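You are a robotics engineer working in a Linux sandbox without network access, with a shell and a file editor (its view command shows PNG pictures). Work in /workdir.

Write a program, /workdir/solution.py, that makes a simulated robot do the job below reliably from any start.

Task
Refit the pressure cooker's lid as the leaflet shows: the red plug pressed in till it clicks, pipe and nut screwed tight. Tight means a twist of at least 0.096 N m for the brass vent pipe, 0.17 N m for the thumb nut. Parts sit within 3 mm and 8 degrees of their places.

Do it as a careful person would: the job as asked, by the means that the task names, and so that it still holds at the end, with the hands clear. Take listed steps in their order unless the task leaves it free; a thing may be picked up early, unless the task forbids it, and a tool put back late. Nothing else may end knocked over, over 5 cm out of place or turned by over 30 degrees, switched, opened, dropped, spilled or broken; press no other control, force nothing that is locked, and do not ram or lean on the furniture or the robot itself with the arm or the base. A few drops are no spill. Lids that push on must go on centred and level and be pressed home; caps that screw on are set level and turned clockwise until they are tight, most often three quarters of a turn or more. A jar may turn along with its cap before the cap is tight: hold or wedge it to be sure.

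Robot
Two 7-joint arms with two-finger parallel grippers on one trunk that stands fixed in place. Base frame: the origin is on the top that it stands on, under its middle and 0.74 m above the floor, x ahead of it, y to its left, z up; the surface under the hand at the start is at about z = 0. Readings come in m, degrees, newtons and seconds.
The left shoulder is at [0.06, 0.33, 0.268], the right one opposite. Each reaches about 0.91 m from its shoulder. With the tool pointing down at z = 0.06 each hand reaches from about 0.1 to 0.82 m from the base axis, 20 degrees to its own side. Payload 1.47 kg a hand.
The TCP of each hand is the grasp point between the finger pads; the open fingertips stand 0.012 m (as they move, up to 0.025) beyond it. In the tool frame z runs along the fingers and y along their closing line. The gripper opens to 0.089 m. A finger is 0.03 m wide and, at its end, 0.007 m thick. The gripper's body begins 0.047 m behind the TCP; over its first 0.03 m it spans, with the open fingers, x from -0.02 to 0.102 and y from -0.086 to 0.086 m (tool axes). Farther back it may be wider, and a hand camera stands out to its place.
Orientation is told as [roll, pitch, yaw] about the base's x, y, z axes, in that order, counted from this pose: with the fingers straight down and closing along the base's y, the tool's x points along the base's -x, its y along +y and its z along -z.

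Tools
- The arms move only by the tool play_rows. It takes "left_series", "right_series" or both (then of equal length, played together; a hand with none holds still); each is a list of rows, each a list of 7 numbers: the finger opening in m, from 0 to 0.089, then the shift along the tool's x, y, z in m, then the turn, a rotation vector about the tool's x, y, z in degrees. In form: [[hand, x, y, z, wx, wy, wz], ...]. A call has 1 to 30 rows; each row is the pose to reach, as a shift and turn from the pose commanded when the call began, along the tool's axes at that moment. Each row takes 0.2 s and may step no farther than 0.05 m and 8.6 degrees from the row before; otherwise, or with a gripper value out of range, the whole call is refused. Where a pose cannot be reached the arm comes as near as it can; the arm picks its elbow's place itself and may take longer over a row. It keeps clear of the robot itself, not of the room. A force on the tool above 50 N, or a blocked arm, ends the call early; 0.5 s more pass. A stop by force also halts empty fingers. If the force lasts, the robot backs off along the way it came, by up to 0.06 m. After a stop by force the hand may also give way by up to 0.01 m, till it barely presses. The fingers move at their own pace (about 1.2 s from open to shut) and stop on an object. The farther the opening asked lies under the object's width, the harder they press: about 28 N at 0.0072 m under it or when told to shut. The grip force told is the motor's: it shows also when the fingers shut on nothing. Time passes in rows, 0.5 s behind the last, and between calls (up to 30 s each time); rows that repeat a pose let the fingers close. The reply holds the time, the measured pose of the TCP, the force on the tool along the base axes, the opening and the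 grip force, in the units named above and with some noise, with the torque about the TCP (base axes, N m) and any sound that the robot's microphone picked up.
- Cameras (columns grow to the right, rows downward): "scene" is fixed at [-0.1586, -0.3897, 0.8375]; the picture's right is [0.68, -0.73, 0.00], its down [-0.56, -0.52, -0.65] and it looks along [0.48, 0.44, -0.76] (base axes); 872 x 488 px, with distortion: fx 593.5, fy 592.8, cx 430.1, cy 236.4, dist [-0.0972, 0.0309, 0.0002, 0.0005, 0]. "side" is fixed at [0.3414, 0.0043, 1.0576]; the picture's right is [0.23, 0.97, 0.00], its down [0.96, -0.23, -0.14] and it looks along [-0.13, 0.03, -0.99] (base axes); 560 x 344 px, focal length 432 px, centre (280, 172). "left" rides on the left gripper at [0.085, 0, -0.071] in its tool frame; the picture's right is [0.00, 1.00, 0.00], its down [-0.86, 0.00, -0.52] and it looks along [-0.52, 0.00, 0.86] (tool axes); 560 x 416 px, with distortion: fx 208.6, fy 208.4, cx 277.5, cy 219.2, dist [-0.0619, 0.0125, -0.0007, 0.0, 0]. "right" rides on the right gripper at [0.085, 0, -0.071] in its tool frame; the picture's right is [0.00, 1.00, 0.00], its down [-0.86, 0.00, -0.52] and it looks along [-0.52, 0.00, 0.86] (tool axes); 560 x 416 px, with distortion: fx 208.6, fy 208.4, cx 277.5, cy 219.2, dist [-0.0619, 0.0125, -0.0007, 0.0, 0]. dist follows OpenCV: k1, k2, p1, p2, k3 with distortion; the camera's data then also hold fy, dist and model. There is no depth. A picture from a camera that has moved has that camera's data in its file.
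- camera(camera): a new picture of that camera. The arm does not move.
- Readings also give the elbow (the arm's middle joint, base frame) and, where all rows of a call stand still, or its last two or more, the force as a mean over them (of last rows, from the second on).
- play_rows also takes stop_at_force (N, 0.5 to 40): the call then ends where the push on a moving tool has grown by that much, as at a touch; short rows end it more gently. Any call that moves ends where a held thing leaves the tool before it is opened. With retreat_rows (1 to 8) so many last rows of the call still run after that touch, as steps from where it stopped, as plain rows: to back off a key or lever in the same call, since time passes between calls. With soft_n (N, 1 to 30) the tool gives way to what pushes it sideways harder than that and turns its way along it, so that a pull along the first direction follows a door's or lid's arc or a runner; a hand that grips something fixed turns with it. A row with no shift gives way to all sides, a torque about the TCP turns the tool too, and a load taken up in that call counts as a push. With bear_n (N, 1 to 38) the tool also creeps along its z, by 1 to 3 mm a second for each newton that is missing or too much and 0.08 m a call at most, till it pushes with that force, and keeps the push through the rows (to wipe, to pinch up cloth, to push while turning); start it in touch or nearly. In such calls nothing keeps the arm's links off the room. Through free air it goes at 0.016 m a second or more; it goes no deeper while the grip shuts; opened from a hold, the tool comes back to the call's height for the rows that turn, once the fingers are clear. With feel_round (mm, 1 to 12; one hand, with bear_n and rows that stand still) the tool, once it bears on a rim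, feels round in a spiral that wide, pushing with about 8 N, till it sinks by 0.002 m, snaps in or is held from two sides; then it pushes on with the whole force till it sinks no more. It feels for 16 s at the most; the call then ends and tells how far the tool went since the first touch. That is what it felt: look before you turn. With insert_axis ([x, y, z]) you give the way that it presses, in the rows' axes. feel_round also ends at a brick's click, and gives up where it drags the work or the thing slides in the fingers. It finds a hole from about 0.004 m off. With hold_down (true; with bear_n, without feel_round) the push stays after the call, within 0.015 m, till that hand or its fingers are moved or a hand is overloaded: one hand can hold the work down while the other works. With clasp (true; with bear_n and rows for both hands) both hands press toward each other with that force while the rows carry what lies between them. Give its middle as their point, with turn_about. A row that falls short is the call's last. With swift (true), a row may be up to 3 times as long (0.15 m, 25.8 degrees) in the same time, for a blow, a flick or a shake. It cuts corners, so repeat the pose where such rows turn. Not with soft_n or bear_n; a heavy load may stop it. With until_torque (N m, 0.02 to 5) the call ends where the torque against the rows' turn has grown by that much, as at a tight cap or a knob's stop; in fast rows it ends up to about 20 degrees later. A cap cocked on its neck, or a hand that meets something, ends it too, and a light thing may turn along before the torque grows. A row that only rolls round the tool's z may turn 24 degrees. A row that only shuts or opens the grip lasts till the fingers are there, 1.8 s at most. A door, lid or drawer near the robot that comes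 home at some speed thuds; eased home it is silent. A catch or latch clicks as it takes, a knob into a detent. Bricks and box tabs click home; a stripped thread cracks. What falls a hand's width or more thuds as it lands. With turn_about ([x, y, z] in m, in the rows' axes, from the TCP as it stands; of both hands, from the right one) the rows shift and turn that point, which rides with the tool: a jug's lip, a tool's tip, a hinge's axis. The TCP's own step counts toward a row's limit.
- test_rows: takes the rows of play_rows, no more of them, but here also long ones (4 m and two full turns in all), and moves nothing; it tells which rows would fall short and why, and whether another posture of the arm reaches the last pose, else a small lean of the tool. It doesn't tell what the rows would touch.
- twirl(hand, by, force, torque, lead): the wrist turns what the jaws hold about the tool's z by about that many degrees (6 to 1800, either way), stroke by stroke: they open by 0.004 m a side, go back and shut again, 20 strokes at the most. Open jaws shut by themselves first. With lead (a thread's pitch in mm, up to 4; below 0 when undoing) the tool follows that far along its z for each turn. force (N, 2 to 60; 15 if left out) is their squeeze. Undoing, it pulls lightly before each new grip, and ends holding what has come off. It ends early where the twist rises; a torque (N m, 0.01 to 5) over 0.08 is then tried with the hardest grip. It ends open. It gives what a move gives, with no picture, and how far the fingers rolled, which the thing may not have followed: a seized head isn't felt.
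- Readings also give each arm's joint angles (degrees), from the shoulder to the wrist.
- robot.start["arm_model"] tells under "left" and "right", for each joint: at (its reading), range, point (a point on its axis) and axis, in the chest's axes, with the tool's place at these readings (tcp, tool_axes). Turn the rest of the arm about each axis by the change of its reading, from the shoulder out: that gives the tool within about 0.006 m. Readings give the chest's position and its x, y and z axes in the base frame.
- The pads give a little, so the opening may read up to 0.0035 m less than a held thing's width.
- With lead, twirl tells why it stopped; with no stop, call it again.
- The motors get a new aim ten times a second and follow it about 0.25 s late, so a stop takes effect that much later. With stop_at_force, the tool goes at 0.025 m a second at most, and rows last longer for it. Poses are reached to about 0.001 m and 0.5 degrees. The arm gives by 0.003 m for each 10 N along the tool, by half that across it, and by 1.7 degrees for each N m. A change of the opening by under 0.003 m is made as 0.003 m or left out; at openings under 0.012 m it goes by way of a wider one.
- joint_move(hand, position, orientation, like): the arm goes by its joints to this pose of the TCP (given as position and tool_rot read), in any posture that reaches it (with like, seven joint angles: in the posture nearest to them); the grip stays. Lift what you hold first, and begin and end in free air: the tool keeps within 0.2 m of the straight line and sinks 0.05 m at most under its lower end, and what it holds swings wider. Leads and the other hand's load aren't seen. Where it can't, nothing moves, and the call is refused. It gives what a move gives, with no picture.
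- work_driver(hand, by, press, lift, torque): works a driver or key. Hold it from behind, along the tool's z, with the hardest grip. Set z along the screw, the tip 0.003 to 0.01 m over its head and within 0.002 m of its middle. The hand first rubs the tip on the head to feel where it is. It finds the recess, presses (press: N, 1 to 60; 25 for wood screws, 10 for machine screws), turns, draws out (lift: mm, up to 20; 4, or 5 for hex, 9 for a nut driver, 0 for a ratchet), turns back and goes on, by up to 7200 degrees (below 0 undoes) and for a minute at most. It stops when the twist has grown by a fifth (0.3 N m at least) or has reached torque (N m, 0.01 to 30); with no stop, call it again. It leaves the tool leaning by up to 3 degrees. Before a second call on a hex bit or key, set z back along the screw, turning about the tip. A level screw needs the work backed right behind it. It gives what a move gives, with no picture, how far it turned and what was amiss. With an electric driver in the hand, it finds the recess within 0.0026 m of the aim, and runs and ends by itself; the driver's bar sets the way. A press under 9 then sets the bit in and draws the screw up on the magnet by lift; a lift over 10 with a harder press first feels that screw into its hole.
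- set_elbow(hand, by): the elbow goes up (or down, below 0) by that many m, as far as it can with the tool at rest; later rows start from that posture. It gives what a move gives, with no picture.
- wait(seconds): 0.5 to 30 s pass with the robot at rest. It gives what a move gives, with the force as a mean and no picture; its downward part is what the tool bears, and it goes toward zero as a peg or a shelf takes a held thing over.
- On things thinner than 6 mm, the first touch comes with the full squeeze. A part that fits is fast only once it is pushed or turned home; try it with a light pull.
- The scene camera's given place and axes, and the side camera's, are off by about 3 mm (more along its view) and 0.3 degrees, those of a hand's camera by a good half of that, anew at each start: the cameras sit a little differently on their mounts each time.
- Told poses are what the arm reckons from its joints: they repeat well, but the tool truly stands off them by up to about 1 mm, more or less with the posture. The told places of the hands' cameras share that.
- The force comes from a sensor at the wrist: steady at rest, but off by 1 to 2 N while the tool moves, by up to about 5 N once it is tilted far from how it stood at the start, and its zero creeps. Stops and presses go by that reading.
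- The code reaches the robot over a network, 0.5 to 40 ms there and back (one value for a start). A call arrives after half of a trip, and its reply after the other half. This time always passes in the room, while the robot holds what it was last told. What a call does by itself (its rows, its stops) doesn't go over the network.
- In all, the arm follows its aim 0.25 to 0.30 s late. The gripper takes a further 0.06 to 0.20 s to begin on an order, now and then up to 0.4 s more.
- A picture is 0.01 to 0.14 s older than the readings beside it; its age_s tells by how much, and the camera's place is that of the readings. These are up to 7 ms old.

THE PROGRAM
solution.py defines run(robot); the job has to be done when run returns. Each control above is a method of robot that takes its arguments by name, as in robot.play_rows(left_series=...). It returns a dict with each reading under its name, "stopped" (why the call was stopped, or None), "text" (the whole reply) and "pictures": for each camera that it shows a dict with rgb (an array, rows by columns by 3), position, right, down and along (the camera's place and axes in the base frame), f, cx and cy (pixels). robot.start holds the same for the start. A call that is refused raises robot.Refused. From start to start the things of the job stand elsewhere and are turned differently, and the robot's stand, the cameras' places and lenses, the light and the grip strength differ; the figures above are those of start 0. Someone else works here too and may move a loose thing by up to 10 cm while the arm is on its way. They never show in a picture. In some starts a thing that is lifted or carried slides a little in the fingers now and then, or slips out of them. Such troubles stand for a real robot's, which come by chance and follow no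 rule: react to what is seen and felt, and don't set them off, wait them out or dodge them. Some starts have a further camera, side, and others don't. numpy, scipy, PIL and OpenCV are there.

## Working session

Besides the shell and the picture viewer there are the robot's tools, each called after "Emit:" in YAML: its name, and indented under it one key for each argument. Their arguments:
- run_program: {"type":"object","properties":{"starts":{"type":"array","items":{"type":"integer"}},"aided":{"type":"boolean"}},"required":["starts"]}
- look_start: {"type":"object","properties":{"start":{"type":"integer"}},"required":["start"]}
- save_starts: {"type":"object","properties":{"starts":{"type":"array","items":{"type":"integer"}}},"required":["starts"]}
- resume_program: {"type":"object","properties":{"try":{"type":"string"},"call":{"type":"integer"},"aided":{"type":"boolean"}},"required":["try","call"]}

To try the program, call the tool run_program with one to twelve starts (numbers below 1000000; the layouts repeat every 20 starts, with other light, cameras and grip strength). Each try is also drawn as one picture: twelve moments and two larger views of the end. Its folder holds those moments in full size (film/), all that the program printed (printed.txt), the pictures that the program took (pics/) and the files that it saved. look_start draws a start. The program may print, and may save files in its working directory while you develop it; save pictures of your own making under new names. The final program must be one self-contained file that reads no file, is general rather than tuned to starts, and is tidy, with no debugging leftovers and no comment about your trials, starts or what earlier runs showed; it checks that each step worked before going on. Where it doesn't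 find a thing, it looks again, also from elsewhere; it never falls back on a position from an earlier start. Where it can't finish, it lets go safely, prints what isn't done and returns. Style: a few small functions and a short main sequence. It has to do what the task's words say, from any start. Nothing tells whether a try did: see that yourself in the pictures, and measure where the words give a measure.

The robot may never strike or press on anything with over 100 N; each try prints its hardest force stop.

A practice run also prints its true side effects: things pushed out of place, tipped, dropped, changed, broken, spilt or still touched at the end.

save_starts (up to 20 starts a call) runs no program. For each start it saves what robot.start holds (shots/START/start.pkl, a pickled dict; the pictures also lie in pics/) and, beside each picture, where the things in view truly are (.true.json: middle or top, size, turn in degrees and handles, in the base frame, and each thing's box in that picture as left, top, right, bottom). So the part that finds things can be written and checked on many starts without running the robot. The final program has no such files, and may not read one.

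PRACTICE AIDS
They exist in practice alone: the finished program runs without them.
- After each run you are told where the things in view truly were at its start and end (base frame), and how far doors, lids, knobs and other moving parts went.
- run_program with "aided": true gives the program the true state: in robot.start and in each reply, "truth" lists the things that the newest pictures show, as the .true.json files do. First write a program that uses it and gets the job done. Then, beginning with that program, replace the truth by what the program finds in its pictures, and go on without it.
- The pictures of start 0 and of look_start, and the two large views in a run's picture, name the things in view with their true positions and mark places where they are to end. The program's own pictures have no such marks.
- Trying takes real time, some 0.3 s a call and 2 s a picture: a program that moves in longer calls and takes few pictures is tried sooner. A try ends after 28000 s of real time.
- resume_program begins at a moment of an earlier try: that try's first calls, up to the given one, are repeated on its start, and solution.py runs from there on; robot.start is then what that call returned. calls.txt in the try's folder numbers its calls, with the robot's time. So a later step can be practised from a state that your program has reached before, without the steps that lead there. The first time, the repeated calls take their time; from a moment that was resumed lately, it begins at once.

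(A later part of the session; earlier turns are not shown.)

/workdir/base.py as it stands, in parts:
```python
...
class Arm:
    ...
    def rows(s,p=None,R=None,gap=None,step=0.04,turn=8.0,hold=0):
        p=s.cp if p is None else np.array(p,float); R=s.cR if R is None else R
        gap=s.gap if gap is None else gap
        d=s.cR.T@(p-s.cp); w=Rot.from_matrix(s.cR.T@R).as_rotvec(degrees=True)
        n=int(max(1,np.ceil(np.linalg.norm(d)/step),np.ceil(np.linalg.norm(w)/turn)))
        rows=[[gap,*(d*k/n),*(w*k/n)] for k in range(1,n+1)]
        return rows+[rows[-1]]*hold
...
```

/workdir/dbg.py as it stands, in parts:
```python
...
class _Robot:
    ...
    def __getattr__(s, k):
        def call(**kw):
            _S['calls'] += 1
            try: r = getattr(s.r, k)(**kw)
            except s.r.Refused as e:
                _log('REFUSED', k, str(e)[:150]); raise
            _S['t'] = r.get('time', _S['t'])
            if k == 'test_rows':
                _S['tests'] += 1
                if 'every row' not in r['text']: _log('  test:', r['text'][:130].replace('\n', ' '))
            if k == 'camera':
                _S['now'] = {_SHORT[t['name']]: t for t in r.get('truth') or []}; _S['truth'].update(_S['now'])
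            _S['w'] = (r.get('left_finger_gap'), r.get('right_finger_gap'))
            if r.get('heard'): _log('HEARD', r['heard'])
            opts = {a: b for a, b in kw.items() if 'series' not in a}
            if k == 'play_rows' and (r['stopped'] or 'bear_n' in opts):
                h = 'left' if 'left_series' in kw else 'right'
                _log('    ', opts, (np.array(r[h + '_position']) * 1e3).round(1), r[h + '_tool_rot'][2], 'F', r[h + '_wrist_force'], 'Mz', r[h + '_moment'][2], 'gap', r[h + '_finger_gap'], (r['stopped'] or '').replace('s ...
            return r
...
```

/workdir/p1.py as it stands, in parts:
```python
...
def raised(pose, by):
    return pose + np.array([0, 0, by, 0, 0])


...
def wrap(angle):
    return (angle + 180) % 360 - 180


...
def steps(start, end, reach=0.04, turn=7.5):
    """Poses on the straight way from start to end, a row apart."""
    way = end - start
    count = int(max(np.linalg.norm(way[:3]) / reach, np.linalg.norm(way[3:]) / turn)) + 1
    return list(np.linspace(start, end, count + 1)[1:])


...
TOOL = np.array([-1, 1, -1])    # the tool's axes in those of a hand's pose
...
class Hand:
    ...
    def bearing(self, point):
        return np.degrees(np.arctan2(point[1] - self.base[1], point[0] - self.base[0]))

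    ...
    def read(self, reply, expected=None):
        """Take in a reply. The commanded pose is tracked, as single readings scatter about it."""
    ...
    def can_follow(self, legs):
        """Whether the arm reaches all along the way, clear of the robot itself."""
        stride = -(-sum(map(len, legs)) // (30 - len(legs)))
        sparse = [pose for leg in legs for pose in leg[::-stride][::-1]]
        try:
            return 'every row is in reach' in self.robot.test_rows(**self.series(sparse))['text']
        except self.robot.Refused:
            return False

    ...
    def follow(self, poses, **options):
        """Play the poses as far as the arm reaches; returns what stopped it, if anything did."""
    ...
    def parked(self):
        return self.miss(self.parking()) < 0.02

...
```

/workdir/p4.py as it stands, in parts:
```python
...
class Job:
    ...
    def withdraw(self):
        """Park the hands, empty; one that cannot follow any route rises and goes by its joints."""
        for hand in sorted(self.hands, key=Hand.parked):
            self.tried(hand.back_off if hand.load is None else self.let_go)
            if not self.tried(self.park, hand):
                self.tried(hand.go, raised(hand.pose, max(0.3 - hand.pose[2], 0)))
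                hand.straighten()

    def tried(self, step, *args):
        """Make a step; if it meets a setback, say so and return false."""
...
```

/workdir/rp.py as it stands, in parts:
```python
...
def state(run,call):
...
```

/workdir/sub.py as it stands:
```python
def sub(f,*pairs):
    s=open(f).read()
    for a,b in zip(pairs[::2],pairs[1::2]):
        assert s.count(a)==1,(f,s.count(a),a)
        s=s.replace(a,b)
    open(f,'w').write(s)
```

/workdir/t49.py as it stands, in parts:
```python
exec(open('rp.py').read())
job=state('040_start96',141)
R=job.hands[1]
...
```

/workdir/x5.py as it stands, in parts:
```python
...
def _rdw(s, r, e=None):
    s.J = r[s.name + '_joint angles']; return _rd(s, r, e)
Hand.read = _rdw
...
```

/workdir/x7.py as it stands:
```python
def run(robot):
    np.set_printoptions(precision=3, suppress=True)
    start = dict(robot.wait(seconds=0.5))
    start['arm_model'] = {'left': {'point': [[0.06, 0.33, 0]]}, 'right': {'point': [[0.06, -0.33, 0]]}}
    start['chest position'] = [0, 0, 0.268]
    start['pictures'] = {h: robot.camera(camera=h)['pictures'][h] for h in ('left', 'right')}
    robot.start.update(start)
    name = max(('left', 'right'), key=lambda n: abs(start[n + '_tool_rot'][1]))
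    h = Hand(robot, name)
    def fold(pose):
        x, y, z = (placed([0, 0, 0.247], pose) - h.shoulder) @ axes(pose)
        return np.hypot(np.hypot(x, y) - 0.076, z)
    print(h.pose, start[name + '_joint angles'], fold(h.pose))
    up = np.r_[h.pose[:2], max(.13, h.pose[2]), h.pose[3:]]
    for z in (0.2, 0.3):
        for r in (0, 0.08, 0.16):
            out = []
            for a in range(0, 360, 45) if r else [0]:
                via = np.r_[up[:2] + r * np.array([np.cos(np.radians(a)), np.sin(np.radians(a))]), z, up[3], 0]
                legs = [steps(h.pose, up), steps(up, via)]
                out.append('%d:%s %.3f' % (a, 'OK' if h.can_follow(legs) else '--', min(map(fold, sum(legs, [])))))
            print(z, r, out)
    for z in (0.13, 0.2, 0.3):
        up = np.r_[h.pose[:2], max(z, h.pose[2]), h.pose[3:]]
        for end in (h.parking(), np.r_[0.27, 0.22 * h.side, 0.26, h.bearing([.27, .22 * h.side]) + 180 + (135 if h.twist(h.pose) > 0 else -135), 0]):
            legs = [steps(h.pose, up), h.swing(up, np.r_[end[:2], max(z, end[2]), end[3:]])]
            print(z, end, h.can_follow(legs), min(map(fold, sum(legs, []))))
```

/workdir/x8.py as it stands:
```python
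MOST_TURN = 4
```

Emit:
run_program:
  starts: [100,101,102,103,104,106,107,109,113,115,116,118]
  aided: true

```text
start 100: the program ran to its end; ended at 158 s after 107 calls; force stops 0; side effects: none; picture: runs/047_start100/film.png
truly, at the start (base frame, m): small cooker lid middle [0.222, -0.067, 0.03], turned 116.0 degrees; yellow pressure pin middle [0.385, 0.144, 0.011], turned 44.0 degrees; valve weight middle [0.385, 0.229, 0.016], turned -109.0 degrees; black lid handle middle [0.407, -0.168, 0.008], turned 101.0 degrees; red safety plug middle [0.236, 0.083, 0.01], turned 117.0 degrees; brass vent pipe middle [0.272, 0.383, 0.01], turned -157.0 degrees; thumb nut middle [0.287, -0.224, 0.007], turned 157.0 degrees; leaflet middle [0.558, 0.029, 0.133], turned -90.0 degrees; valve board middle [0.23, 0.27, 0.009], turned -90.0 degrees
truly, at the end (base frame, m): small cooker lid middle [0.222, -0.067, 0.03], turned 116.0 degrees; yellow pressure pin middle [0.385, 0.144, 0.011], turned 44.0 degrees; valve weight middle [0.385, 0.229, 0.016], turned -109.0 degrees; black lid handle middle [0.407, -0.168, 0.008], turned 101.0 degrees; red safety plug middle [0.265, -0.086, 0.038], turned 113.0 degrees; brass vent pipe middle [0.272, 0.383, 0.01], turned -157.0 degrees; thumb nut middle [0.287, -0.224, 0.007], turned 157.0 degrees; leaflet middle [0.558, 0.029, 0.133], turned -90.0 degrees; valve board middle [0.23, 0.27, 0.009], turned -90.0 degrees
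Traceback (most recent call last):
  File "solution.py", line 1626, in run
    try: _run(_Robot(robot))
         ~~~~^^^^^^^^^^^^^^^
  File "solution.py", line 1517, in run
    if job.tried(job.refit):
       ~~~~~~~~~^^^^^^^^^^^
  File "solution.py", line 1506, in tried
    step(*args)
    ~~~~^^^^^^^
  File "solution.py", line 1476, in refit
    self.fit(self.to_do()[0])
    ~~~~~~~~^^^^^^^^^^^^^^^^^
  File "solution.py", line 1570, in w
    out = fn(self, *a, **k)
  File "solution.py", line 1456, in fit
    self.check_seated()
    ~~~~~~~~~~~~~~~~~^^
  File "solution.py", line 1439, in check_seated
    hand.go(hover(hand.pose))
    ~~~~~~~^^^^^^^^^^^^^^^^^^
  File "solution.py", line 179, in go
    self.move([steps(np.r_[self.pose, self.bank], np.r_[pose, 0])])
    ~~~~~~~~~^^^^^^^^^^^^^^^^^^^^^^^^^^^^^^^^^^^^^^^^^^^^^^^^^^^^^^
  File "solution.py", line 172, in move
    stop = self.follow(steps(self.pose, leg[-1]))
                       ~~~~~^^^^^^^^^^^^^^^^^^^^
  File "solution.py", line 65, in steps
    way = end - start
          ~~~~^~~~~~~
ValueError: operands could not be broadcast together with shapes (6,) (5,) 

END calls 107 tests 21 t 158 real 312 cpu 32

start 101: the program ran to its end; ended at 178 s after 112 calls; force stops 0; side effects: none; picture: runs/047_start101/film.png
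truly, at the start (base frame, m): small cooker lid middle [0.276, 0.037, 0.03], turned -69.0 degrees; yellow pressure pin middle [0.226, 0.513, 0.011], turned 132.0 degrees; valve weight middle [0.092, 0.019, 0.016], turned -94.0 degrees; black lid handle middle [0.335, -0.27, 0.008], turned -34.0 degrees; red safety plug middle [0.24, 0.245, 0.01], turned 42.0 degrees; brass vent pipe middle [0.301, 0.303, 0.01], turned 26.0 degrees; thumb nut middle [0.146, -0.131, 0.007], turned -70.0 degrees; leaflet middle [0.523, 0.026, 0.133], turned -88.0 degrees; valve board middle [0.18, 0.32, 0.009], turned -90.0 degrees
truly, at the end (base frame, m): small cooker lid middle [0.276, 0.037, 0.03], turned -69.0 degrees; valve weight middle [0.092, 0.019, 0.016], turned -94.0 degrees; black lid handle middle [0.335, -0.27, 0.008], turned -34.0 degrees; red safety plug middle [0.235, 0.06, 0.038], turned 101.0 degrees; brass vent pipe middle [0.301, 0.303, 0.01], turned 26.0 degrees; thumb nut middle [0.146, -0.131, 0.007], turned -70.0 degrees; leaflet middle [0.523, 0.026, 0.133], turned -88.0 degrees; valve board middle [0.18, 0.32, 0.009], turned -90.0 degrees
Traceback (most recent call last):
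  File "solution.py", line 1626, in run
    try: _run(_Robot(robot))
         ~~~~^^^^^^^^^^^^^^^
  File "solution.py", line 1517, in run
    if job.tried(job.refit):
       ~~~~~~~~~^^^^^^^^^^^
  File "solution.py", line 1506, in tried
    step(*args)
    ~~~~^^^^^^^
  File "solution.py", line 1476, in refit
    self.fit(self.to_do()[0])
    ~~~~~~~~^^^^^^^^^^^^^^^^^
  File "solution.py", line 1570, in w
    out = fn(self, *a, **k)
  File "solution.py", line 1456, in fit
    self.check_seated()
    ~~~~~~~~~~~~~~~~~^^
  File "solution.py", line 1439, in check_seated
    hand.go(hover(hand.pose))
    ~~~~~~~^^^^^^^^^^^^^^^^^^
  File "solution.py", line 179, in go
    self.move([steps(np.r_[self.pose, self.bank], np.r_[pose, 0])])
    ~~~~~~~~~^^^^^^^^^^^^^^^^^^^^^^^^^^^^^^^^^^^^^^^^^^^^^^^^^^^^^^
  File "solution.py", line 172, in move
    stop = self.follow(steps(self.pose, leg[-1]))
                       ~~~~~^^^^^^^^^^^^^^^^^^^^
  File "solution.py", line 65, in steps
    way = end - start
          ~~~~^~~~~~~
ValueError: operands could not be broadcast together with shapes (6,) (5,) 

END calls 112 tests 22 t 178 real 314 cpu 33

start 102: the program ran to its end; ended at 155 s after 104 calls; force stops 0; side effects: none; picture: runs/047_start102/film.png
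truly, at the start (base frame, m): small cooker lid middle [0.219, -0.011, 0.03], turned -34.0 degrees; yellow pressure pin middle [0.458, 0.173, 0.011], turned 97.0 degrees; valve weight middle [0.151, 0.241, 0.016], turned -131.0 degrees; black lid handle middle [0.226, -0.208, 0.008], turned 28.0 degrees; red safety plug middle [0.393, 0.094, 0.01], turned 16.0 degrees; brass vent pipe middle [0.467, 0.087, 0.01], turned 43.0 degrees; thumb nut middle [0.185, -0.392, 0.007], turned -152.0 degrees; valve board middle [0.28, 0.22, 0.009], turned -90.0 degrees; leaflet middle [0.624, -0.109, 0.133], turned -92.0 degrees
truly, at the end (base frame, m): small cooker lid middle [0.22, -0.012, 0.03], turned -34.0 degrees; yellow pressure pin middle [0.458, 0.173, 0.011], turned 97.0 degrees; valve weight middle [0.151, 0.241, 0.016], turned -131.0 degrees; black lid handle middle [0.226, -0.208, 0.008], turned 28.0 degrees; red safety plug middle [0.173, -0.017, 0.038], turned -18.0 degrees; brass vent pipe middle [0.467, 0.087, 0.01], turned 43.0 degrees; thumb nut middle [0.185, -0.392, 0.007], turned -152.0 degrees; valve board middle [0.28, 0.22, 0.009], turned -90.0 degrees
Traceback (most recent call last):
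  File "solution.py", line 1626, in run
    try: _run(_Robot(robot))
         ~~~~^^^^^^^^^^^^^^^
  File "solution.py", line 1517, in run
    if job.tried(job.refit):
       ~~~~~~~~~^^^^^^^^^^^
  File "solution.py", line 1506, in tried
    step(*args)
    ~~~~^^^^^^^
  File "solution.py", line 1476, in refit
    self.fit(self.to_do()[0])
    ~~~~~~~~^^^^^^^^^^^^^^^^^
  File "solution.py", line 1570, in w
    out = fn(self, *a, **k)
  File "solution.py", line 1456, in fit
    self.check_seated()
    ~~~~~~~~~~~~~~~~~^^
  File "solution.py", line 1439, in check_seated
    hand.go(hover(hand.pose))
    ~~~~~~~^^^^^^^^^^^^^^^^^^
  File "solution.py", line 179, in go
    self.move([steps(np.r_[self.pose, self.bank], np.r_[pose, 0])])
    ~~~~~~~~~^^^^^^^^^^^^^^^^^^^^^^^^^^^^^^^^^^^^^^^^^^^^^^^^^^^^^^
  File "solution.py", line 172, in move
    stop = self.follow(steps(self.pose, leg[-1]))
                       ~~~~~^^^^^^^^^^^^^^^^^^^^
  File "solution.py", line 65, in steps
    way = end - start
          ~~~~^~~~~~~
ValueError: operands could not be broadcast together with shapes (6,) (5,) 

END calls 104 tests 21 t 155 real 292 cpu 31

start 103: the program ran to its end; ended at 159 s after 106 calls; force stops 0; side effects: none; picture: runs/047_start103/film.png
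truly, at the start (base frame, m): small cooker lid middle [0.255, -0.092, 0.03], turned 153.0 degrees; yellow pressure pin middle [0.047, -0.102, 0.011], turned 38.0 degrees; valve weight middle [0.314, 0.088, 0.016], turned -30.0 degrees; black lid handle middle [0.214, -0.373, 0.008], turned 31.0 degrees; red safety plug middle [0.384, 0.091, 0.01], turned -93.0 degrees; brass vent pipe middle [0.118, 0.085, 0.01], turned -19.0 degrees; thumb nut middle [0.374, -0.369, 0.007], turned -173.0 degrees; leaflet middle [0.534, -0.1, 0.133], turned -90.0 degrees; valve board middle [0.18, 0.17, 0.009], turned -90.0 degrees
truly, at the end (base frame, m): small cooker lid middle [0.255, -0.092, 0.03], turned 153.0 degrees; yellow pressure pin middle [0.047, -0.102, 0.011], turned 38.0 degrees; valve weight middle [0.314, 0.088, 0.016], turned -30.0 degrees; black lid handle middle [0.214, -0.373, 0.008], turned 31.0 degrees; red safety plug middle [0.301, -0.082, 0.038], turned -108.0 degrees; brass vent pipe middle [0.118, 0.085, 0.01], turned -19.0 degrees; thumb nut middle [0.374, -0.369, 0.007], turned -173.0 degrees; leaflet middle [0.534, -0.1, 0.133], turned -90.0 degrees; valve board middle [0.18, 0.17, 0.009], turned -90.0 degrees
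Traceback (most recent call last):
  File "solution.py", line 1626, in run
    try: _run(_Robot(robot))
         ~~~~^^^^^^^^^^^^^^^
  File "solution.py", line 1517, in run
    if job.tried(job.refit):
       ~~~~~~~~~^^^^^^^^^^^
  File "solution.py", line 1506, in tried
    step(*args)
    ~~~~^^^^^^^
  File "solution.py", line 1476, in refit
    self.fit(self.to_do()[0])
    ~~~~~~~~^^^^^^^^^^^^^^^^^
  File "solution.py", line 1570, in w
    out = fn(self, *a, **k)
  File "solution.py", line 1456, in fit
    self.check_seated()
    ~~~~~~~~~~~~~~~~~^^
  File "solution.py", line 1439, in check_seated
    hand.go(hover(hand.pose))
    ~~~~~~~^^^^^^^^^^^^^^^^^^
  File "solution.py", line 179, in go
    self.move([steps(np.r_[self.pose, self.bank], np.r_[pose, 0])])
    ~~~~~~~~~^^^^^^^^^^^^^^^^^^^^^^^^^^^^^^^^^^^^^^^^^^^^^^^^^^^^^^
  File "solution.py", line 172, in move
    stop = self.follow(steps(self.pose, leg[-1]))
                       ~~~~~^^^^^^^^^^^^^^^^^^^^
  File "solution.py", line 65, in steps
    way = end - start
          ~~~~^~~~~~~
ValueError: operands could not be broadcast together with shapes (6,) (5,) 

END calls 106 tests 21 t 159 real 310 cpu 31

start 104: the program ran to its end; ended at 157 s after 108 calls; force stops 0; side effects: none; picture: runs/047_start104/film.png
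truly, at the start (base frame, m): small cooker lid middle [0.393, -0.11, 0.03], turned -145.0 degrees; yellow pressure pin middle [0.195, -0.092, 0.011], turned -37.0 degrees; valve weight middle [0.303, 0.317, 0.016], turned -132.0 degrees; black lid handle middle [0.45, -0.399, 0.008], turned 87.0 degrees; red safety plug middle [0.167, -0.034, 0.01], turned -33.0 degrees; brass vent pipe middle [0.218, 0.185, 0.01], turned 112.0 degrees; thumb nut middle [0.34, -0.281, 0.007], turned -132.0 degrees; leaflet middle [0.634, -0.15, 0.133], turned -90.0 degrees; valve board middle [0.28, 0.12, 0.009], turned -90.0 degrees
truly, at the end (base frame, m): small cooker lid middle [0.392, -0.111, 0.03], turned -144.0 degrees; yellow pressure pin middle [0.195, -0.092, 0.011], turned -37.0 degrees; valve weight middle [0.303, 0.317, 0.016], turned -132.0 degrees; black lid handle middle [0.45, -0.399, 0.008], turned 87.0 degrees; red safety plug middle [0.404, -0.066, 0.038], turned -10.0 degrees; brass vent pipe middle [0.218, 0.185, 0.01], turned 112.0 degrees; thumb nut middle [0.34, -0.281, 0.007], turned -132.0 degrees; leaflet middle [0.634, -0.15, 0.133], turned -90.0 degrees; valve board middle [0.28, 0.12, 0.009], turned -90.0 degrees
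Traceback (most recent call last):
  File "solution.py", line 1626, in run
    try: _run(_Robot(robot))
         ~~~~^^^^^^^^^^^^^^^
  File "solution.py", line 1517, in run
    if job.tried(job.refit):
       ~~~~~~~~~^^^^^^^^^^^
  File "solution.py", line 1506, in tried
    step(*args)
    ~~~~^^^^^^^
  File "solution.py", line 1476, in refit
    self.fit(self.to_do()[0])
    ~~~~~~~~^^^^^^^^^^^^^^^^^
  File "solution.py", line 1570, in w
    out = fn(self, *a, **k)
  File "solution.py", line 1456, in fit
    self.check_seated()
    ~~~~~~~~~~~~~~~~~^^
  File "solution.py", line 1439, in check_seated
    hand.go(hover(hand.pose))
    ~~~~~~~^^^^^^^^^^^^^^^^^^
  File "solution.py", line 179, in go
    self.move([steps(np.r_[self.pose, self.bank], np.r_[pose, 0])])
    ~~~~~~~~~^^^^^^^^^^^^^^^^^^^^^^^^^^^^^^^^^^^^^^^^^^^^^^^^^^^^^^
  File "solution.py", line 172, in move
    stop = self.follow(steps(self.pose, leg[-1]))
                       ~~~~~^^^^^^^^^^^^^^^^^^^^
  File "solution.py", line 65, in steps
    way = end - start
          ~~~~^~~~~~~
ValueError: operands could not be broadcast together with shapes (6,) (5,) 

END calls 108 tests 21 t 157 real 314 cpu 30

start 106: the program ran to its end; ended at 155 s after 106 calls; force stops 0; side effects: none; picture: runs/047_start106/film.png
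truly, at the start (base frame, m): small cooker lid middle [0.175, -0.117, 0.03], turned -178.0 degrees; yellow pressure pin middle [0.458, 0.066, 0.011], turned 92.0 degrees; valve weight middle [0.134, 0.027, 0.016], turned -178.0 degrees; black lid handle middle [0.369, -0.182, 0.008], turned -146.0 degrees; red safety plug middle [0.311, -0.044, 0.01], turned 12.0 degrees; brass vent pipe middle [0.284, 0.351, 0.01], turned -168.0 degrees; thumb nut middle [0.415, -0.062, 0.007], turned 9.0 degrees; valve board middle [0.28, 0.22, 0.009], turned -90.0 degrees; leaflet middle [0.618, -0.061, 0.133], turned -92.0 degrees
truly, at the end (base frame, m): small cooker lid middle [0.175, -0.118, 0.03], turned -178.0 degrees; yellow pressure pin middle [0.458, 0.066, 0.011], turned 92.0 degrees; valve weight middle [0.134, 0.027, 0.016], turned -178.0 degrees; black lid handle middle [0.369, -0.182, 0.008], turned -146.0 degrees; red safety plug middle [0.21, -0.087, 0.038], turned 3.0 degrees; brass vent pipe middle [0.284, 0.351, 0.01], turned -168.0 degrees; thumb nut middle [0.415, -0.062, 0.007], turned 9.0 degrees; valve board middle [0.28, 0.22, 0.009], turned -90.0 degrees; leaflet middle [0.618, -0.061, 0.133], turned -92.0 degrees
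Traceback (most recent call last):
  File "solution.py", line 1626, in run
    try: _run(_Robot(robot))
         ~~~~^^^^^^^^^^^^^^^
  File "solution.py", line 1517, in run
    if job.tried(job.refit):
       ~~~~~~~~~^^^^^^^^^^^
  File "solution.py", line 1506, in tried
    step(*args)
    ~~~~^^^^^^^
  File "solution.py", line 1476, in refit
    self.fit(self.to_do()[0])
    ~~~~~~~~^^^^^^^^^^^^^^^^^
  File "solution.py", line 1570, in w
    out = fn(self, *a, **k)
  File "solution.py", line 1456, in fit
    self.check_seated()
    ~~~~~~~~~~~~~~~~~^^
  File "solution.py", line 1439, in check_seated
    hand.go(hover(hand.pose))
    ~~~~~~~^^^^^^^^^^^^^^^^^^
  File "solution.py", line 179, in go
    self.move([steps(np.r_[self.pose, self.bank], np.r_[pose, 0])])
    ~~~~~~~~~^^^^^^^^^^^^^^^^^^^^^^^^^^^^^^^^^^^^^^^^^^^^^^^^^^^^^^
  File "solution.py", line 172, in move
    stop = self.follow(steps(self.pose, leg[-1]))
                       ~~~~~^^^^^^^^^^^^^^^^^^^^
  File "solution.py", line 65, in steps
    way = end - start
          ~~~~^~~~~~~
ValueError: operands could not be broadcast together with shapes (6,) (5,) 

END calls 106 tests 21 t 155 real 294 cpu 32

start 107: the program ran to its end; ended at 164 s after 107 calls; force stops 0; side effects: none; picture: runs/047_start107/film.png
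truly, at the start (base frame, m): small cooker lid middle [0.175, -0.02, 0.03], turned -74.0 degrees; yellow pressure pin middle [0.321, -0.08, 0.011], turned 138.0 degrees; valve weight middle [0.373, -0.049, 0.016], turned 57.0 degrees; black lid handle middle [0.51, -0.219, 0.008], turned 171.0 degrees; red safety plug middle [0.408, 0.202, 0.01], turned -59.0 degrees; brass vent pipe middle [0.166, 0.165, 0.01], turned 146.0 degrees; thumb nut middle [0.364, -0.166, 0.007], turned 173.0 degrees; leaflet middle [0.602, 0.053, 0.133], turned -86.0 degrees; valve board middle [0.28, 0.22, 0.009], turned -90.0 degrees
truly, at the end (base frame, m): small cooker lid middle [0.175, -0.02, 0.03], turned -74.0 degrees; yellow pressure pin middle [0.321, -0.08, 0.011], turned 138.0 degrees; valve weight middle [0.373, -0.049, 0.016], turned 57.0 degrees; black lid handle middle [0.51, -0.219, 0.008], turned 171.0 degrees; red safety plug middle [0.137, 0.006, 0.038], turned -60.0 degrees; brass vent pipe middle [0.166, 0.165, 0.01], turned 146.0 degrees; thumb nut middle [0.364, -0.166, 0.007], turned 173.0 degrees; valve board middle [0.28, 0.22, 0.009], turned -90.0 degrees
Traceback (most recent call last):
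  File "solution.py", line 1626, in run
    try: _run(_Robot(robot))
         ~~~~^^^^^^^^^^^^^^^
  File "solution.py", line 1517, in run
    if job.tried(job.refit):
       ~~~~~~~~~^^^^^^^^^^^
  File "solution.py", line 1506, in tried
    step(*args)
    ~~~~^^^^^^^
  File "solution.py", line 1476, in refit
    self.fit(self.to_do()[0])
    ~~~~~~~~^^^^^^^^^^^^^^^^^
  File "solution.py", line 1570, in w
    out = fn(self, *a, **k)
  File "solution.py", line 1456, in fit
    self.check_seated()
    ~~~~~~~~~~~~~~~~~^^
  File "solution.py", line 1439, in check_seated
    hand.go(hover(hand.pose))
    ~~~~~~~^^^^^^^^^^^^^^^^^^
  File "solution.py", line 179, in go
    self.move([steps(np.r_[self.pose, self.bank], np.r_[pose, 0])])
    ~~~~~~~~~^^^^^^^^^^^^^^^^^^^^^^^^^^^^^^^^^^^^^^^^^^^^^^^^^^^^^^
  File "solution.py", line 172, in move
    stop = self.follow(steps(self.pose, leg[-1]))
                       ~~~~~^^^^^^^^^^^^^^^^^^^^
  File "solution.py", line 65, in steps
    way = end - start
          ~~~~^~~~~~~
ValueError: operands could not be broadcast together with shapes (6,) (5,) 

END calls 107 tests 21 t 164 real 308 cpu 33

start 109: the program ran to its end; ended at 194 s after 154 calls; force stops 0; side effects: none; picture: runs/047_start109/film.png
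truly, at the start (base frame, m): small cooker lid middle [0.285, 0.054, 0.03], turned -90.0 degrees; yellow pressure pin middle [0.166, 0.021, 0.011], turned 6.0 degrees; valve weight middle [0.427, 0.079, 0.016], turned 111.0 degrees; black lid handle middle [0.266, -0.208, 0.008], turned -94.0 degrees; red safety plug middle [0.138, 0.19, 0.01], turned 103.0 degrees; brass vent pipe middle [0.264, 0.386, 0.01], turned -13.0 degrees; thumb nut middle [0.249, -0.324, 0.007], turned 89.0 degrees; leaflet middle [0.574, -0.03, 0.133], turned -88.0 degrees; valve board middle [0.23, 0.27, 0.009], turned -90.0 degrees
truly, at the end (base frame, m): small cooker lid middle [0.286, 0.053, 0.03], turned -90.0 degrees; yellow pressure pin middle [0.166, 0.021, 0.011], turned 6.0 degrees; valve weight middle [0.427, 0.079, 0.016], turned 111.0 degrees; black lid handle middle [0.266, -0.208, 0.008], turned -94.0 degrees; red safety plug middle [0.256, 0.089, 0.038], turned -153.0 degrees; brass vent pipe middle [0.264, 0.386, 0.01], turned -13.0 degrees; thumb nut middle [0.249, -0.324, 0.007], turned 89.0 degrees; valve board middle [0.23, 0.27, 0.009], turned -90.0 degrees; leaflet middle [0.574, -0.03, 0.133], turned -88.0 degrees
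Traceback (most recent call last):
  File "solution.py", line 1626, in run
    try: _run(_Robot(robot))
         ~~~~^^^^^^^^^^^^^^^
  File "solution.py", line 1517, in run
    if job.tried(job.refit):
       ~~~~~~~~~^^^^^^^^^^^
  File "solution.py", line 1506, in tried
    step(*args)
    ~~~~^^^^^^^
  File "solution.py", line 1476, in refit
    self.fit(self.to_do()[0])
    ~~~~~~~~^^^^^^^^^^^^^^^^^
  File "solution.py", line 1570, in w
    out = fn(self, *a, **k)
  File "solution.py", line 1456, in fit
    self.check_seated()
    ~~~~~~~~~~~~~~~~~^^
  File "solution.py", line 1439, in check_seated
    hand.go(hover(hand.pose))
    ~~~~~~~^^^^^^^^^^^^^^^^^^
  File "solution.py", line 179, in go
    self.move([steps(np.r_[self.pose, self.bank], np.r_[pose, 0])])
    ~~~~~~~~~^^^^^^^^^^^^^^^^^^^^^^^^^^^^^^^^^^^^^^^^^^^^^^^^^^^^^^
  File "solution.py", line 172, in move
    stop = self.follow(steps(self.pose, leg[-1]))
                       ~~~~~^^^^^^^^^^^^^^^^^^^^
  File "solution.py", line 65, in steps
    way = end - start
          ~~~~^~~~~~~
ValueError: operands could not be broadcast together with shapes (6,) (5,) 

END calls 154 tests 44 t 194 real 351 cpu 33

start 113: the program ran to its end; ended at 178 s after 115 calls; force stops 0; side effects: none; picture: runs/047_start113/film.png
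truly, at the start (base frame, m): small cooker lid middle [0.226, -0.117, 0.03], turned -74.0 degrees; yellow pressure pin middle [0.266, 0.059, 0.011], turned -176.0 degrees; valve weight middle [0.311, 0.277, 0.016], turned -14.0 degrees; black lid handle middle [-0.01, -0.187, 0.008], turned -107.0 degrees; red safety plug middle [0.114, 0.127, 0.01], turned -97.0 degrees; brass vent pipe middle [0.286, 0.168, 0.01], turned -20.0 degrees; thumb nut middle [0.374, -0.104, 0.007], turned 7.0 degrees; leaflet middle [0.527, -0.014, 0.133], turned -91.0 degrees
truly, at the end (base frame, m): small cooker lid middle [0.225, -0.117, 0.03], turned -74.0 degrees; yellow pressure pin middle [0.266, 0.059, 0.011], turned -176.0 degrees; valve weight middle [0.311, 0.277, 0.016], turned -14.0 degrees; black lid handle middle [-0.01, -0.187, 0.008], turned -107.0 degrees; red safety plug middle [0.186, -0.09, 0.038], turned -126.0 degrees; brass vent pipe middle [0.286, 0.168, 0.01], turned -20.0 degrees; thumb nut middle [0.374, -0.104, 0.007], turned 7.0 degrees; leaflet middle [0.527, -0.014, 0.133], turned -91.0 degrees; valve board middle [0.18, 0.27, 0.009], turned -90.0 degrees
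Traceback (most recent call last):
  File "solution.py", line 1626, in run
    try: _run(_Robot(robot))
         ~~~~^^^^^^^^^^^^^^^
  File "solution.py", line 1517, in run
    if job.tried(job.refit):
       ~~~~~~~~~^^^^^^^^^^^
  File "solution.py", line 1506, in tried
    step(*args)
    ~~~~^^^^^^^
  File "solution.py", line 1476, in refit
    self.fit(self.to_do()[0])
    ~~~~~~~~^^^^^^^^^^^^^^^^^
  File "solution.py", line 1570, in w
    out = fn(self, *a, **k)
  File "solution.py", line 1456, in fit
    self.check_seated()
    ~~~~~~~~~~~~~~~~~^^
  File "solution.py", line 1439, in check_seated
    hand.go(hover(hand.pose))
    ~~~~~~~^^^^^^^^^^^^^^^^^^
  File "solution.py", line 179, in go
    self.move([steps(np.r_[self.pose, self.bank], np.r_[pose, 0])])
    ~~~~~~~~~^^^^^^^^^^^^^^^^^^^^^^^^^^^^^^^^^^^^^^^^^^^^^^^^^^^^^^
  File "solution.py", line 172, in move
    stop = self.follow(steps(self.pose, leg[-1]))
                       ~~~~~^^^^^^^^^^^^^^^^^^^^
  File "solution.py", line 65, in steps
    way = end - start
          ~~~~^~~~~~~
ValueError: operands could not be broadcast together with shapes (6,) (5,) 

END calls 115 tests 22 t 178 real 337 cpu 32

start 115: the program ran to its end; ended at 210 s after 193 calls; force stops 0; side effects: none; picture: runs/047_start115/film.png
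truly, at the start (base frame, m): small cooker lid middle [0.262, -0.142, 0.03], turned -132.0 degrees; yellow pressure pin middle [0.353, 0.227, 0.011], turned 148.0 degrees; valve weight middle [0.186, 0.064, 0.016], turned 40.0 degrees; black lid handle middle [0.341, -0.419, 0.008], turned 121.0 degrees; red safety plug middle [0.157, 0.211, 0.01], turned -126.0 degrees; brass vent pipe middle [0.193, 0.297, 0.01], turned 137.0 degrees; thumb nut middle [0.488, -0.394, 0.007], turned -149.0 degrees; leaflet middle [0.574, -0.106, 0.133], turned -90.0 degrees; valve board middle [0.28, 0.22, 0.009], turned -90.0 degrees
truly, at the end (base frame, m): small cooker lid middle [0.261, -0.142, 0.03], turned -132.0 degrees; yellow pressure pin middle [0.353, 0.227, 0.011], turned 148.0 degrees; valve weight middle [0.249, 0.099, 0.016], turned 37.0 degrees; black lid handle middle [0.341, -0.419, 0.008], turned 121.0 degrees; red safety plug middle [0.263, -0.095, 0.038], turned -125.0 degrees; brass vent pipe middle [0.193, 0.297, 0.01], turned 137.0 degrees; thumb nut middle [0.488, -0.394, 0.007], turned -149.0 degrees; leaflet middle [0.574, -0.106, 0.133], turned -90.0 degrees; valve board middle [0.28, 0.22, 0.009], turned -90.0 degrees
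Traceback (most recent call last):
  File "solution.py", line 1626, in run
    try: _run(_Robot(robot))
         ~~~~^^^^^^^^^^^^^^^
  File "solution.py", line 1517, in run
    if job.tried(job.refit):
       ~~~~~~~~~^^^^^^^^^^^
  File "solution.py", line 1506, in tried
    step(*args)
    ~~~~^^^^^^^
  File "solution.py", line 1476, in refit
    self.fit(self.to_do()[0])
    ~~~~~~~~^^^^^^^^^^^^^^^^^
  File "solution.py", line 1570, in w
    out = fn(self, *a, **k)
  File "solution.py", line 1456, in fit
    self.check_seated()
    ~~~~~~~~~~~~~~~~~^^
  File "solution.py", line 1439, in check_seated
    hand.go(hover(hand.pose))
    ~~~~~~~^^^^^^^^^^^^^^^^^^
  File "solution.py", line 179, in go
    self.move([steps(np.r_[self.pose, self.bank], np.r_[pose, 0])])
    ~~~~~~~~~^^^^^^^^^^^^^^^^^^^^^^^^^^^^^^^^^^^^^^^^^^^^^^^^^^^^^^
  File "solution.py", line 172, in move
    stop = self.follow(steps(self.pose, leg[-1]))
                       ~~~~~^^^^^^^^^^^^^^^^^^^^
  File "solution.py", line 65, in steps
    way = end - start
          ~~~~^~~~~~~
ValueError: operands could not be broadcast together with shapes (6,) (5,) 

END calls 193 tests 69 t 210 real 409 cpu 32

start 116: the program ran to its end; ended at 166 s after 111 calls; force stops 0; side effects: none; picture: runs/047_start116/film.png
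truly, at the start (base frame, m): small cooker lid middle [0.266, -0.019, 0.03], turned -101.0 degrees; yellow pressure pin middle [0.442, 0.013, 0.011], turned 69.0 degrees; valve weight middle [0.316, 0.31, 0.016], turned -19.0 degrees; black lid handle middle [0.268, -0.257, 0.008], turned 179.0 degrees; red safety plug middle [0.241, -0.158, 0.01], turned 146.0 degrees; brass vent pipe middle [0.168, 0.128, 0.01], turned 154.0 degrees; thumb nut middle [0.408, -0.146, 0.007], turned -11.0 degrees; leaflet middle [0.584, -0.05, 0.133], turned -90.0 degrees; valve board middle [0.23, 0.22, 0.009], turned -90.0 degrees
truly, at the end (base frame, m): small cooker lid middle [0.267, -0.018, 0.03], turned -102.0 degrees; yellow pressure pin middle [0.442, 0.013, 0.011], turned 69.0 degrees; valve weight middle [0.316, 0.31, 0.016], turned -19.0 degrees; black lid handle middle [0.268, -0.257, 0.008], turned 179.0 degrees; red safety plug middle [0.245, 0.023, 0.038], turned 164.0 degrees; brass vent pipe middle [0.168, 0.128, 0.01], turned 154.0 degrees; thumb nut middle [0.408, -0.146, 0.007], turned -11.0 degrees; valve board middle [0.23, 0.22, 0.009], turned -90.0 degrees; leaflet middle [0.584, -0.05, 0.133], turned -90.0 degrees
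Traceback (most recent call last):
  File "solution.py", line 1626, in run
    try: _run(_Robot(robot))
         ~~~~^^^^^^^^^^^^^^^
  File "solution.py", line 1517, in run
    if job.tried(job.refit):
       ~~~~~~~~~^^^^^^^^^^^
  File "solution.py", line 1506, in tried
    step(*args)
    ~~~~^^^^^^^
  File "solution.py", line 1476, in refit
    self.fit(self.to_do()[0])
    ~~~~~~~~^^^^^^^^^^^^^^^^^
  File "solution.py", line 1570, in w
    out = fn(self, *a, **k)
  File "solution.py", line 1456, in fit
    self.check_seated()
    ~~~~~~~~~~~~~~~~~^^
  File "solution.py", line 1439, in check_seated
    hand.go(hover(hand.pose))
    ~~~~~~~^^^^^^^^^^^^^^^^^^
  File "solution.py", line 179, in go
    self.move([steps(np.r_[self.pose, self.bank], np.r_[pose, 0])])
    ~~~~~~~~~^^^^^^^^^^^^^^^^^^^^^^^^^^^^^^^^^^^^^^^^^^^^^^^^^^^^^^
  File "solution.py", line 172, in move
    stop = self.follow(steps(self.pose, leg[-1]))
                       ~~~~~^^^^^^^^^^^^^^^^^^^^
  File "solution.py", line 65, in steps
    way = end - start
          ~~~~^~~~~~~
ValueError: operands could not be broadcast together with shapes (6,) (5,) 

END calls 111 tests 22 t 166 real 306 cpu 31

start 118: the program ran to its end; ended at 182 s after 148 calls; force stops 0; side effects: none; picture: runs/047_start118/film.png
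truly, at the start (base frame, m): small cooker lid middle [0.395, 0.123, 0.03], turned -71.0 degrees; yellow pressure pin middle [0.109, 0.249, 0.011], turned -74.0 degrees; valve weight middle [0.384, 0.329, 0.016], turned -51.0 degrees; black lid handle middle [0.387, -0.239, 0.008], turned -106.0 degrees; red safety plug middle [0.185, 0.27, 0.01], turned -28.0 degrees; brass vent pipe middle [0.206, 0.144, 0.01], turned 138.0 degrees; thumb nut middle [0.22, 0.007, 0.007], turned -89.0 degrees; leaflet middle [0.634, 0.1, 0.133], turned -90.0 degrees; valve board middle [0.28, 0.37, 0.009], turned -90.0 degrees
truly, at the end (base frame, m): small cooker lid middle [0.394, 0.124, 0.03], turned -71.0 degrees; yellow pressure pin middle [0.109, 0.249, 0.011], turned -74.0 degrees; valve weight middle [0.384, 0.329, 0.016], turned -51.0 degrees; black lid handle middle [0.387, -0.239, 0.008], turned -106.0 degrees; red safety plug middle [0.355, 0.149, 0.039], turned 61.0 degrees; brass vent pipe middle [0.206, 0.144, 0.01], turned 138.0 degrees; thumb nut middle [0.22, 0.007, 0.007], turned -89.0 degrees; valve board middle [0.28, 0.37, 0.009], turned -90.0 degrees; leaflet middle [0.634, 0.1, 0.133], turned -90.0 degrees
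Traceback (most recent call last):
  File "solution.py", line 1626, in run
    try: _run(_Robot(robot))
         ~~~~^^^^^^^^^^^^^^^
  File "solution.py", line 1517, in run
    if job.tried(job.refit):
       ~~~~~~~~~^^^^^^^^^^^
  File "solution.py", line 1506, in tried
    step(*args)
    ~~~~^^^^^^^
  File "solution.py", line 1476, in refit
    self.fit(self.to_do()[0])
    ~~~~~~~~^^^^^^^^^^^^^^^^^
  File "solution.py", line 1570, in w
    out = fn(self, *a, **k)
  File "solution.py", line 1454, in fit
    self.let_go()
    ~~~~~~~~~~~^^
  File "solution.py", line 1231, in let_go
    hand.back_off()
    ~~~~~~~~~~~~~^^
  File "solution.py", line 184, in back_off
    self.go(hover(self.pose))
    ~~~~~~~^^^^^^^^^^^^^^^^^^
  File "solution.py", line 179, in go
    self.move([steps(np.r_[self.pose, self.bank], np.r_[pose, 0])])
    ~~~~~~~~~^^^^^^^^^^^^^^^^^^^^^^^^^^^^^^^^^^^^^^^^^^^^^^^^^^^^^^
  File "solution.py", line 172, in move
    stop = self.follow(steps(self.pose, leg[-1]))
                       ~~~~~^^^^^^^^^^^^^^^^^^^^
  File "solution.py", line 65, in steps
    way = end - start
          ~~~~^~~~~~~
ValueError: operands could not be broadcast together with shapes (6,) (5,) 

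END calls 148 tests 44 t 182 real 323 cpu 29
```

```bash
cd /workdir && python3 - <<'E'
from sub import sub
sub('p1.py', '''                stop = self.follow(steps(self.pose, leg[-1]))
''', '''                stop = self.follow(steps(self.pose, leg[-1][:5]))
''')
E
cat > t50.py <<'E'
"""smoke test of motion code on a kinematic fake robot that sometimes falls short"""
exec(open('rp.py').read())
rng=np.random.default_rng(0)
class Kin(Fake):
    def __init__(s,st):
        s.start=st; s.n=0; s.short=0.3; s.test=0.5
        s.P={h:[np.array(st[h+'_position'],float),Rotation.from_euler('xyz',st[h+'_tool_rot'],degrees=True),st[h+'_finger_gap']] for h in('left','right')}
    def reply(s):
        r={'stopped':None,'text':''}
        for h,(p,R,g) in s.P.items():
            a=R.as_euler('xyz',degrees=True); b=np.degrees(np.arctan2(p[1]-(.33 if h=='left' else -.33),p[0]-.06))
            r.update({h+'_position':p,h+'_tool_rot':a,h+'_finger_gap':g,h+'_moment':[0,0,0],h+'_joint angles':[0]*6+[(1 if h=='left' else -1)*wrap(a[2]-b-180)]})
        return r
    def play_rows(s,**k):
        s.n+=1
        h='left' if 'left_series' in k else 'right'; rows=np.array(k[h+'_series']); p,R,g=s.P[h]
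        last=np.zeros(7)
        for r in rows:
            assert np.linalg.norm(r[1:4]-last[1:4])<=.05, 'step'
            assert np.degrees((Rotation.from_rotvec(last[4:],degrees=True).inv()*Rotation.from_rotvec(r[4:],degrees=True)).magnitude())<=8.6,'turn'
            last=r
        r=rows[-1] if rng.random()>s.short else rows[len(rows)//2]
        s.P[h]=[p+R.apply(TOOL*r[1:4]),R*Rotation.from_rotvec(TOOL*r[4:],degrees=True),r[0]]
        return s.reply()
    def test_rows(s,**k): return {'text':'every row is in reach' if rng.random()<s.test else 'no'}
    def joint_move(s,hand,position,orientation,like):
        s.P[hand][:2]=np.array(position),Rotation.from_euler('xyz',orientation,degrees=True); return s.reply()
job=state('040_start96',141)
k=Kin(job.robot.start); job.robot=k
for h in job.hands: h.robot=k
for i in range(40):
    h=job.hands[i%2]; k.short=rng.choice([0,.3,.9]); k.test=rng.choice([0,.3,1])
    spot=np.array([rng.uniform(.2,.35),rng.uniform(-.2,.2),rng.uniform(.12,.25)])
    job.tried(job.travel,h,np.r_[spot,h.bearing(spot)+180+rng.uniform(-130,130),rng.choice([0,50])])
    job.tried(h.go,raised(h.pose,-0.05)); job.tried(h.back_off)
    if i%5==0: job.withdraw(); print('parked',[h.parked() for h in job.hands])
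print(k.n)
E
python3 t50.py 2>&1 | sort | uniq -c | tail
```

```text
      1 211
      1 Setback: no free way for the left hand
      1 Setback: no free way for the right hand
      2 Setback: the left hand fell short
      8 Setback: the right hand fell short
      8 parked [np.True_, np.True_]
```

```bash
cd /workdir && ./mk.sh p1.py p2.py p3.py p4.py dbg.py x8.py; python3 -c "import solution"; cp p?.py dbg.py bak7/
```

```text
(no output)
```

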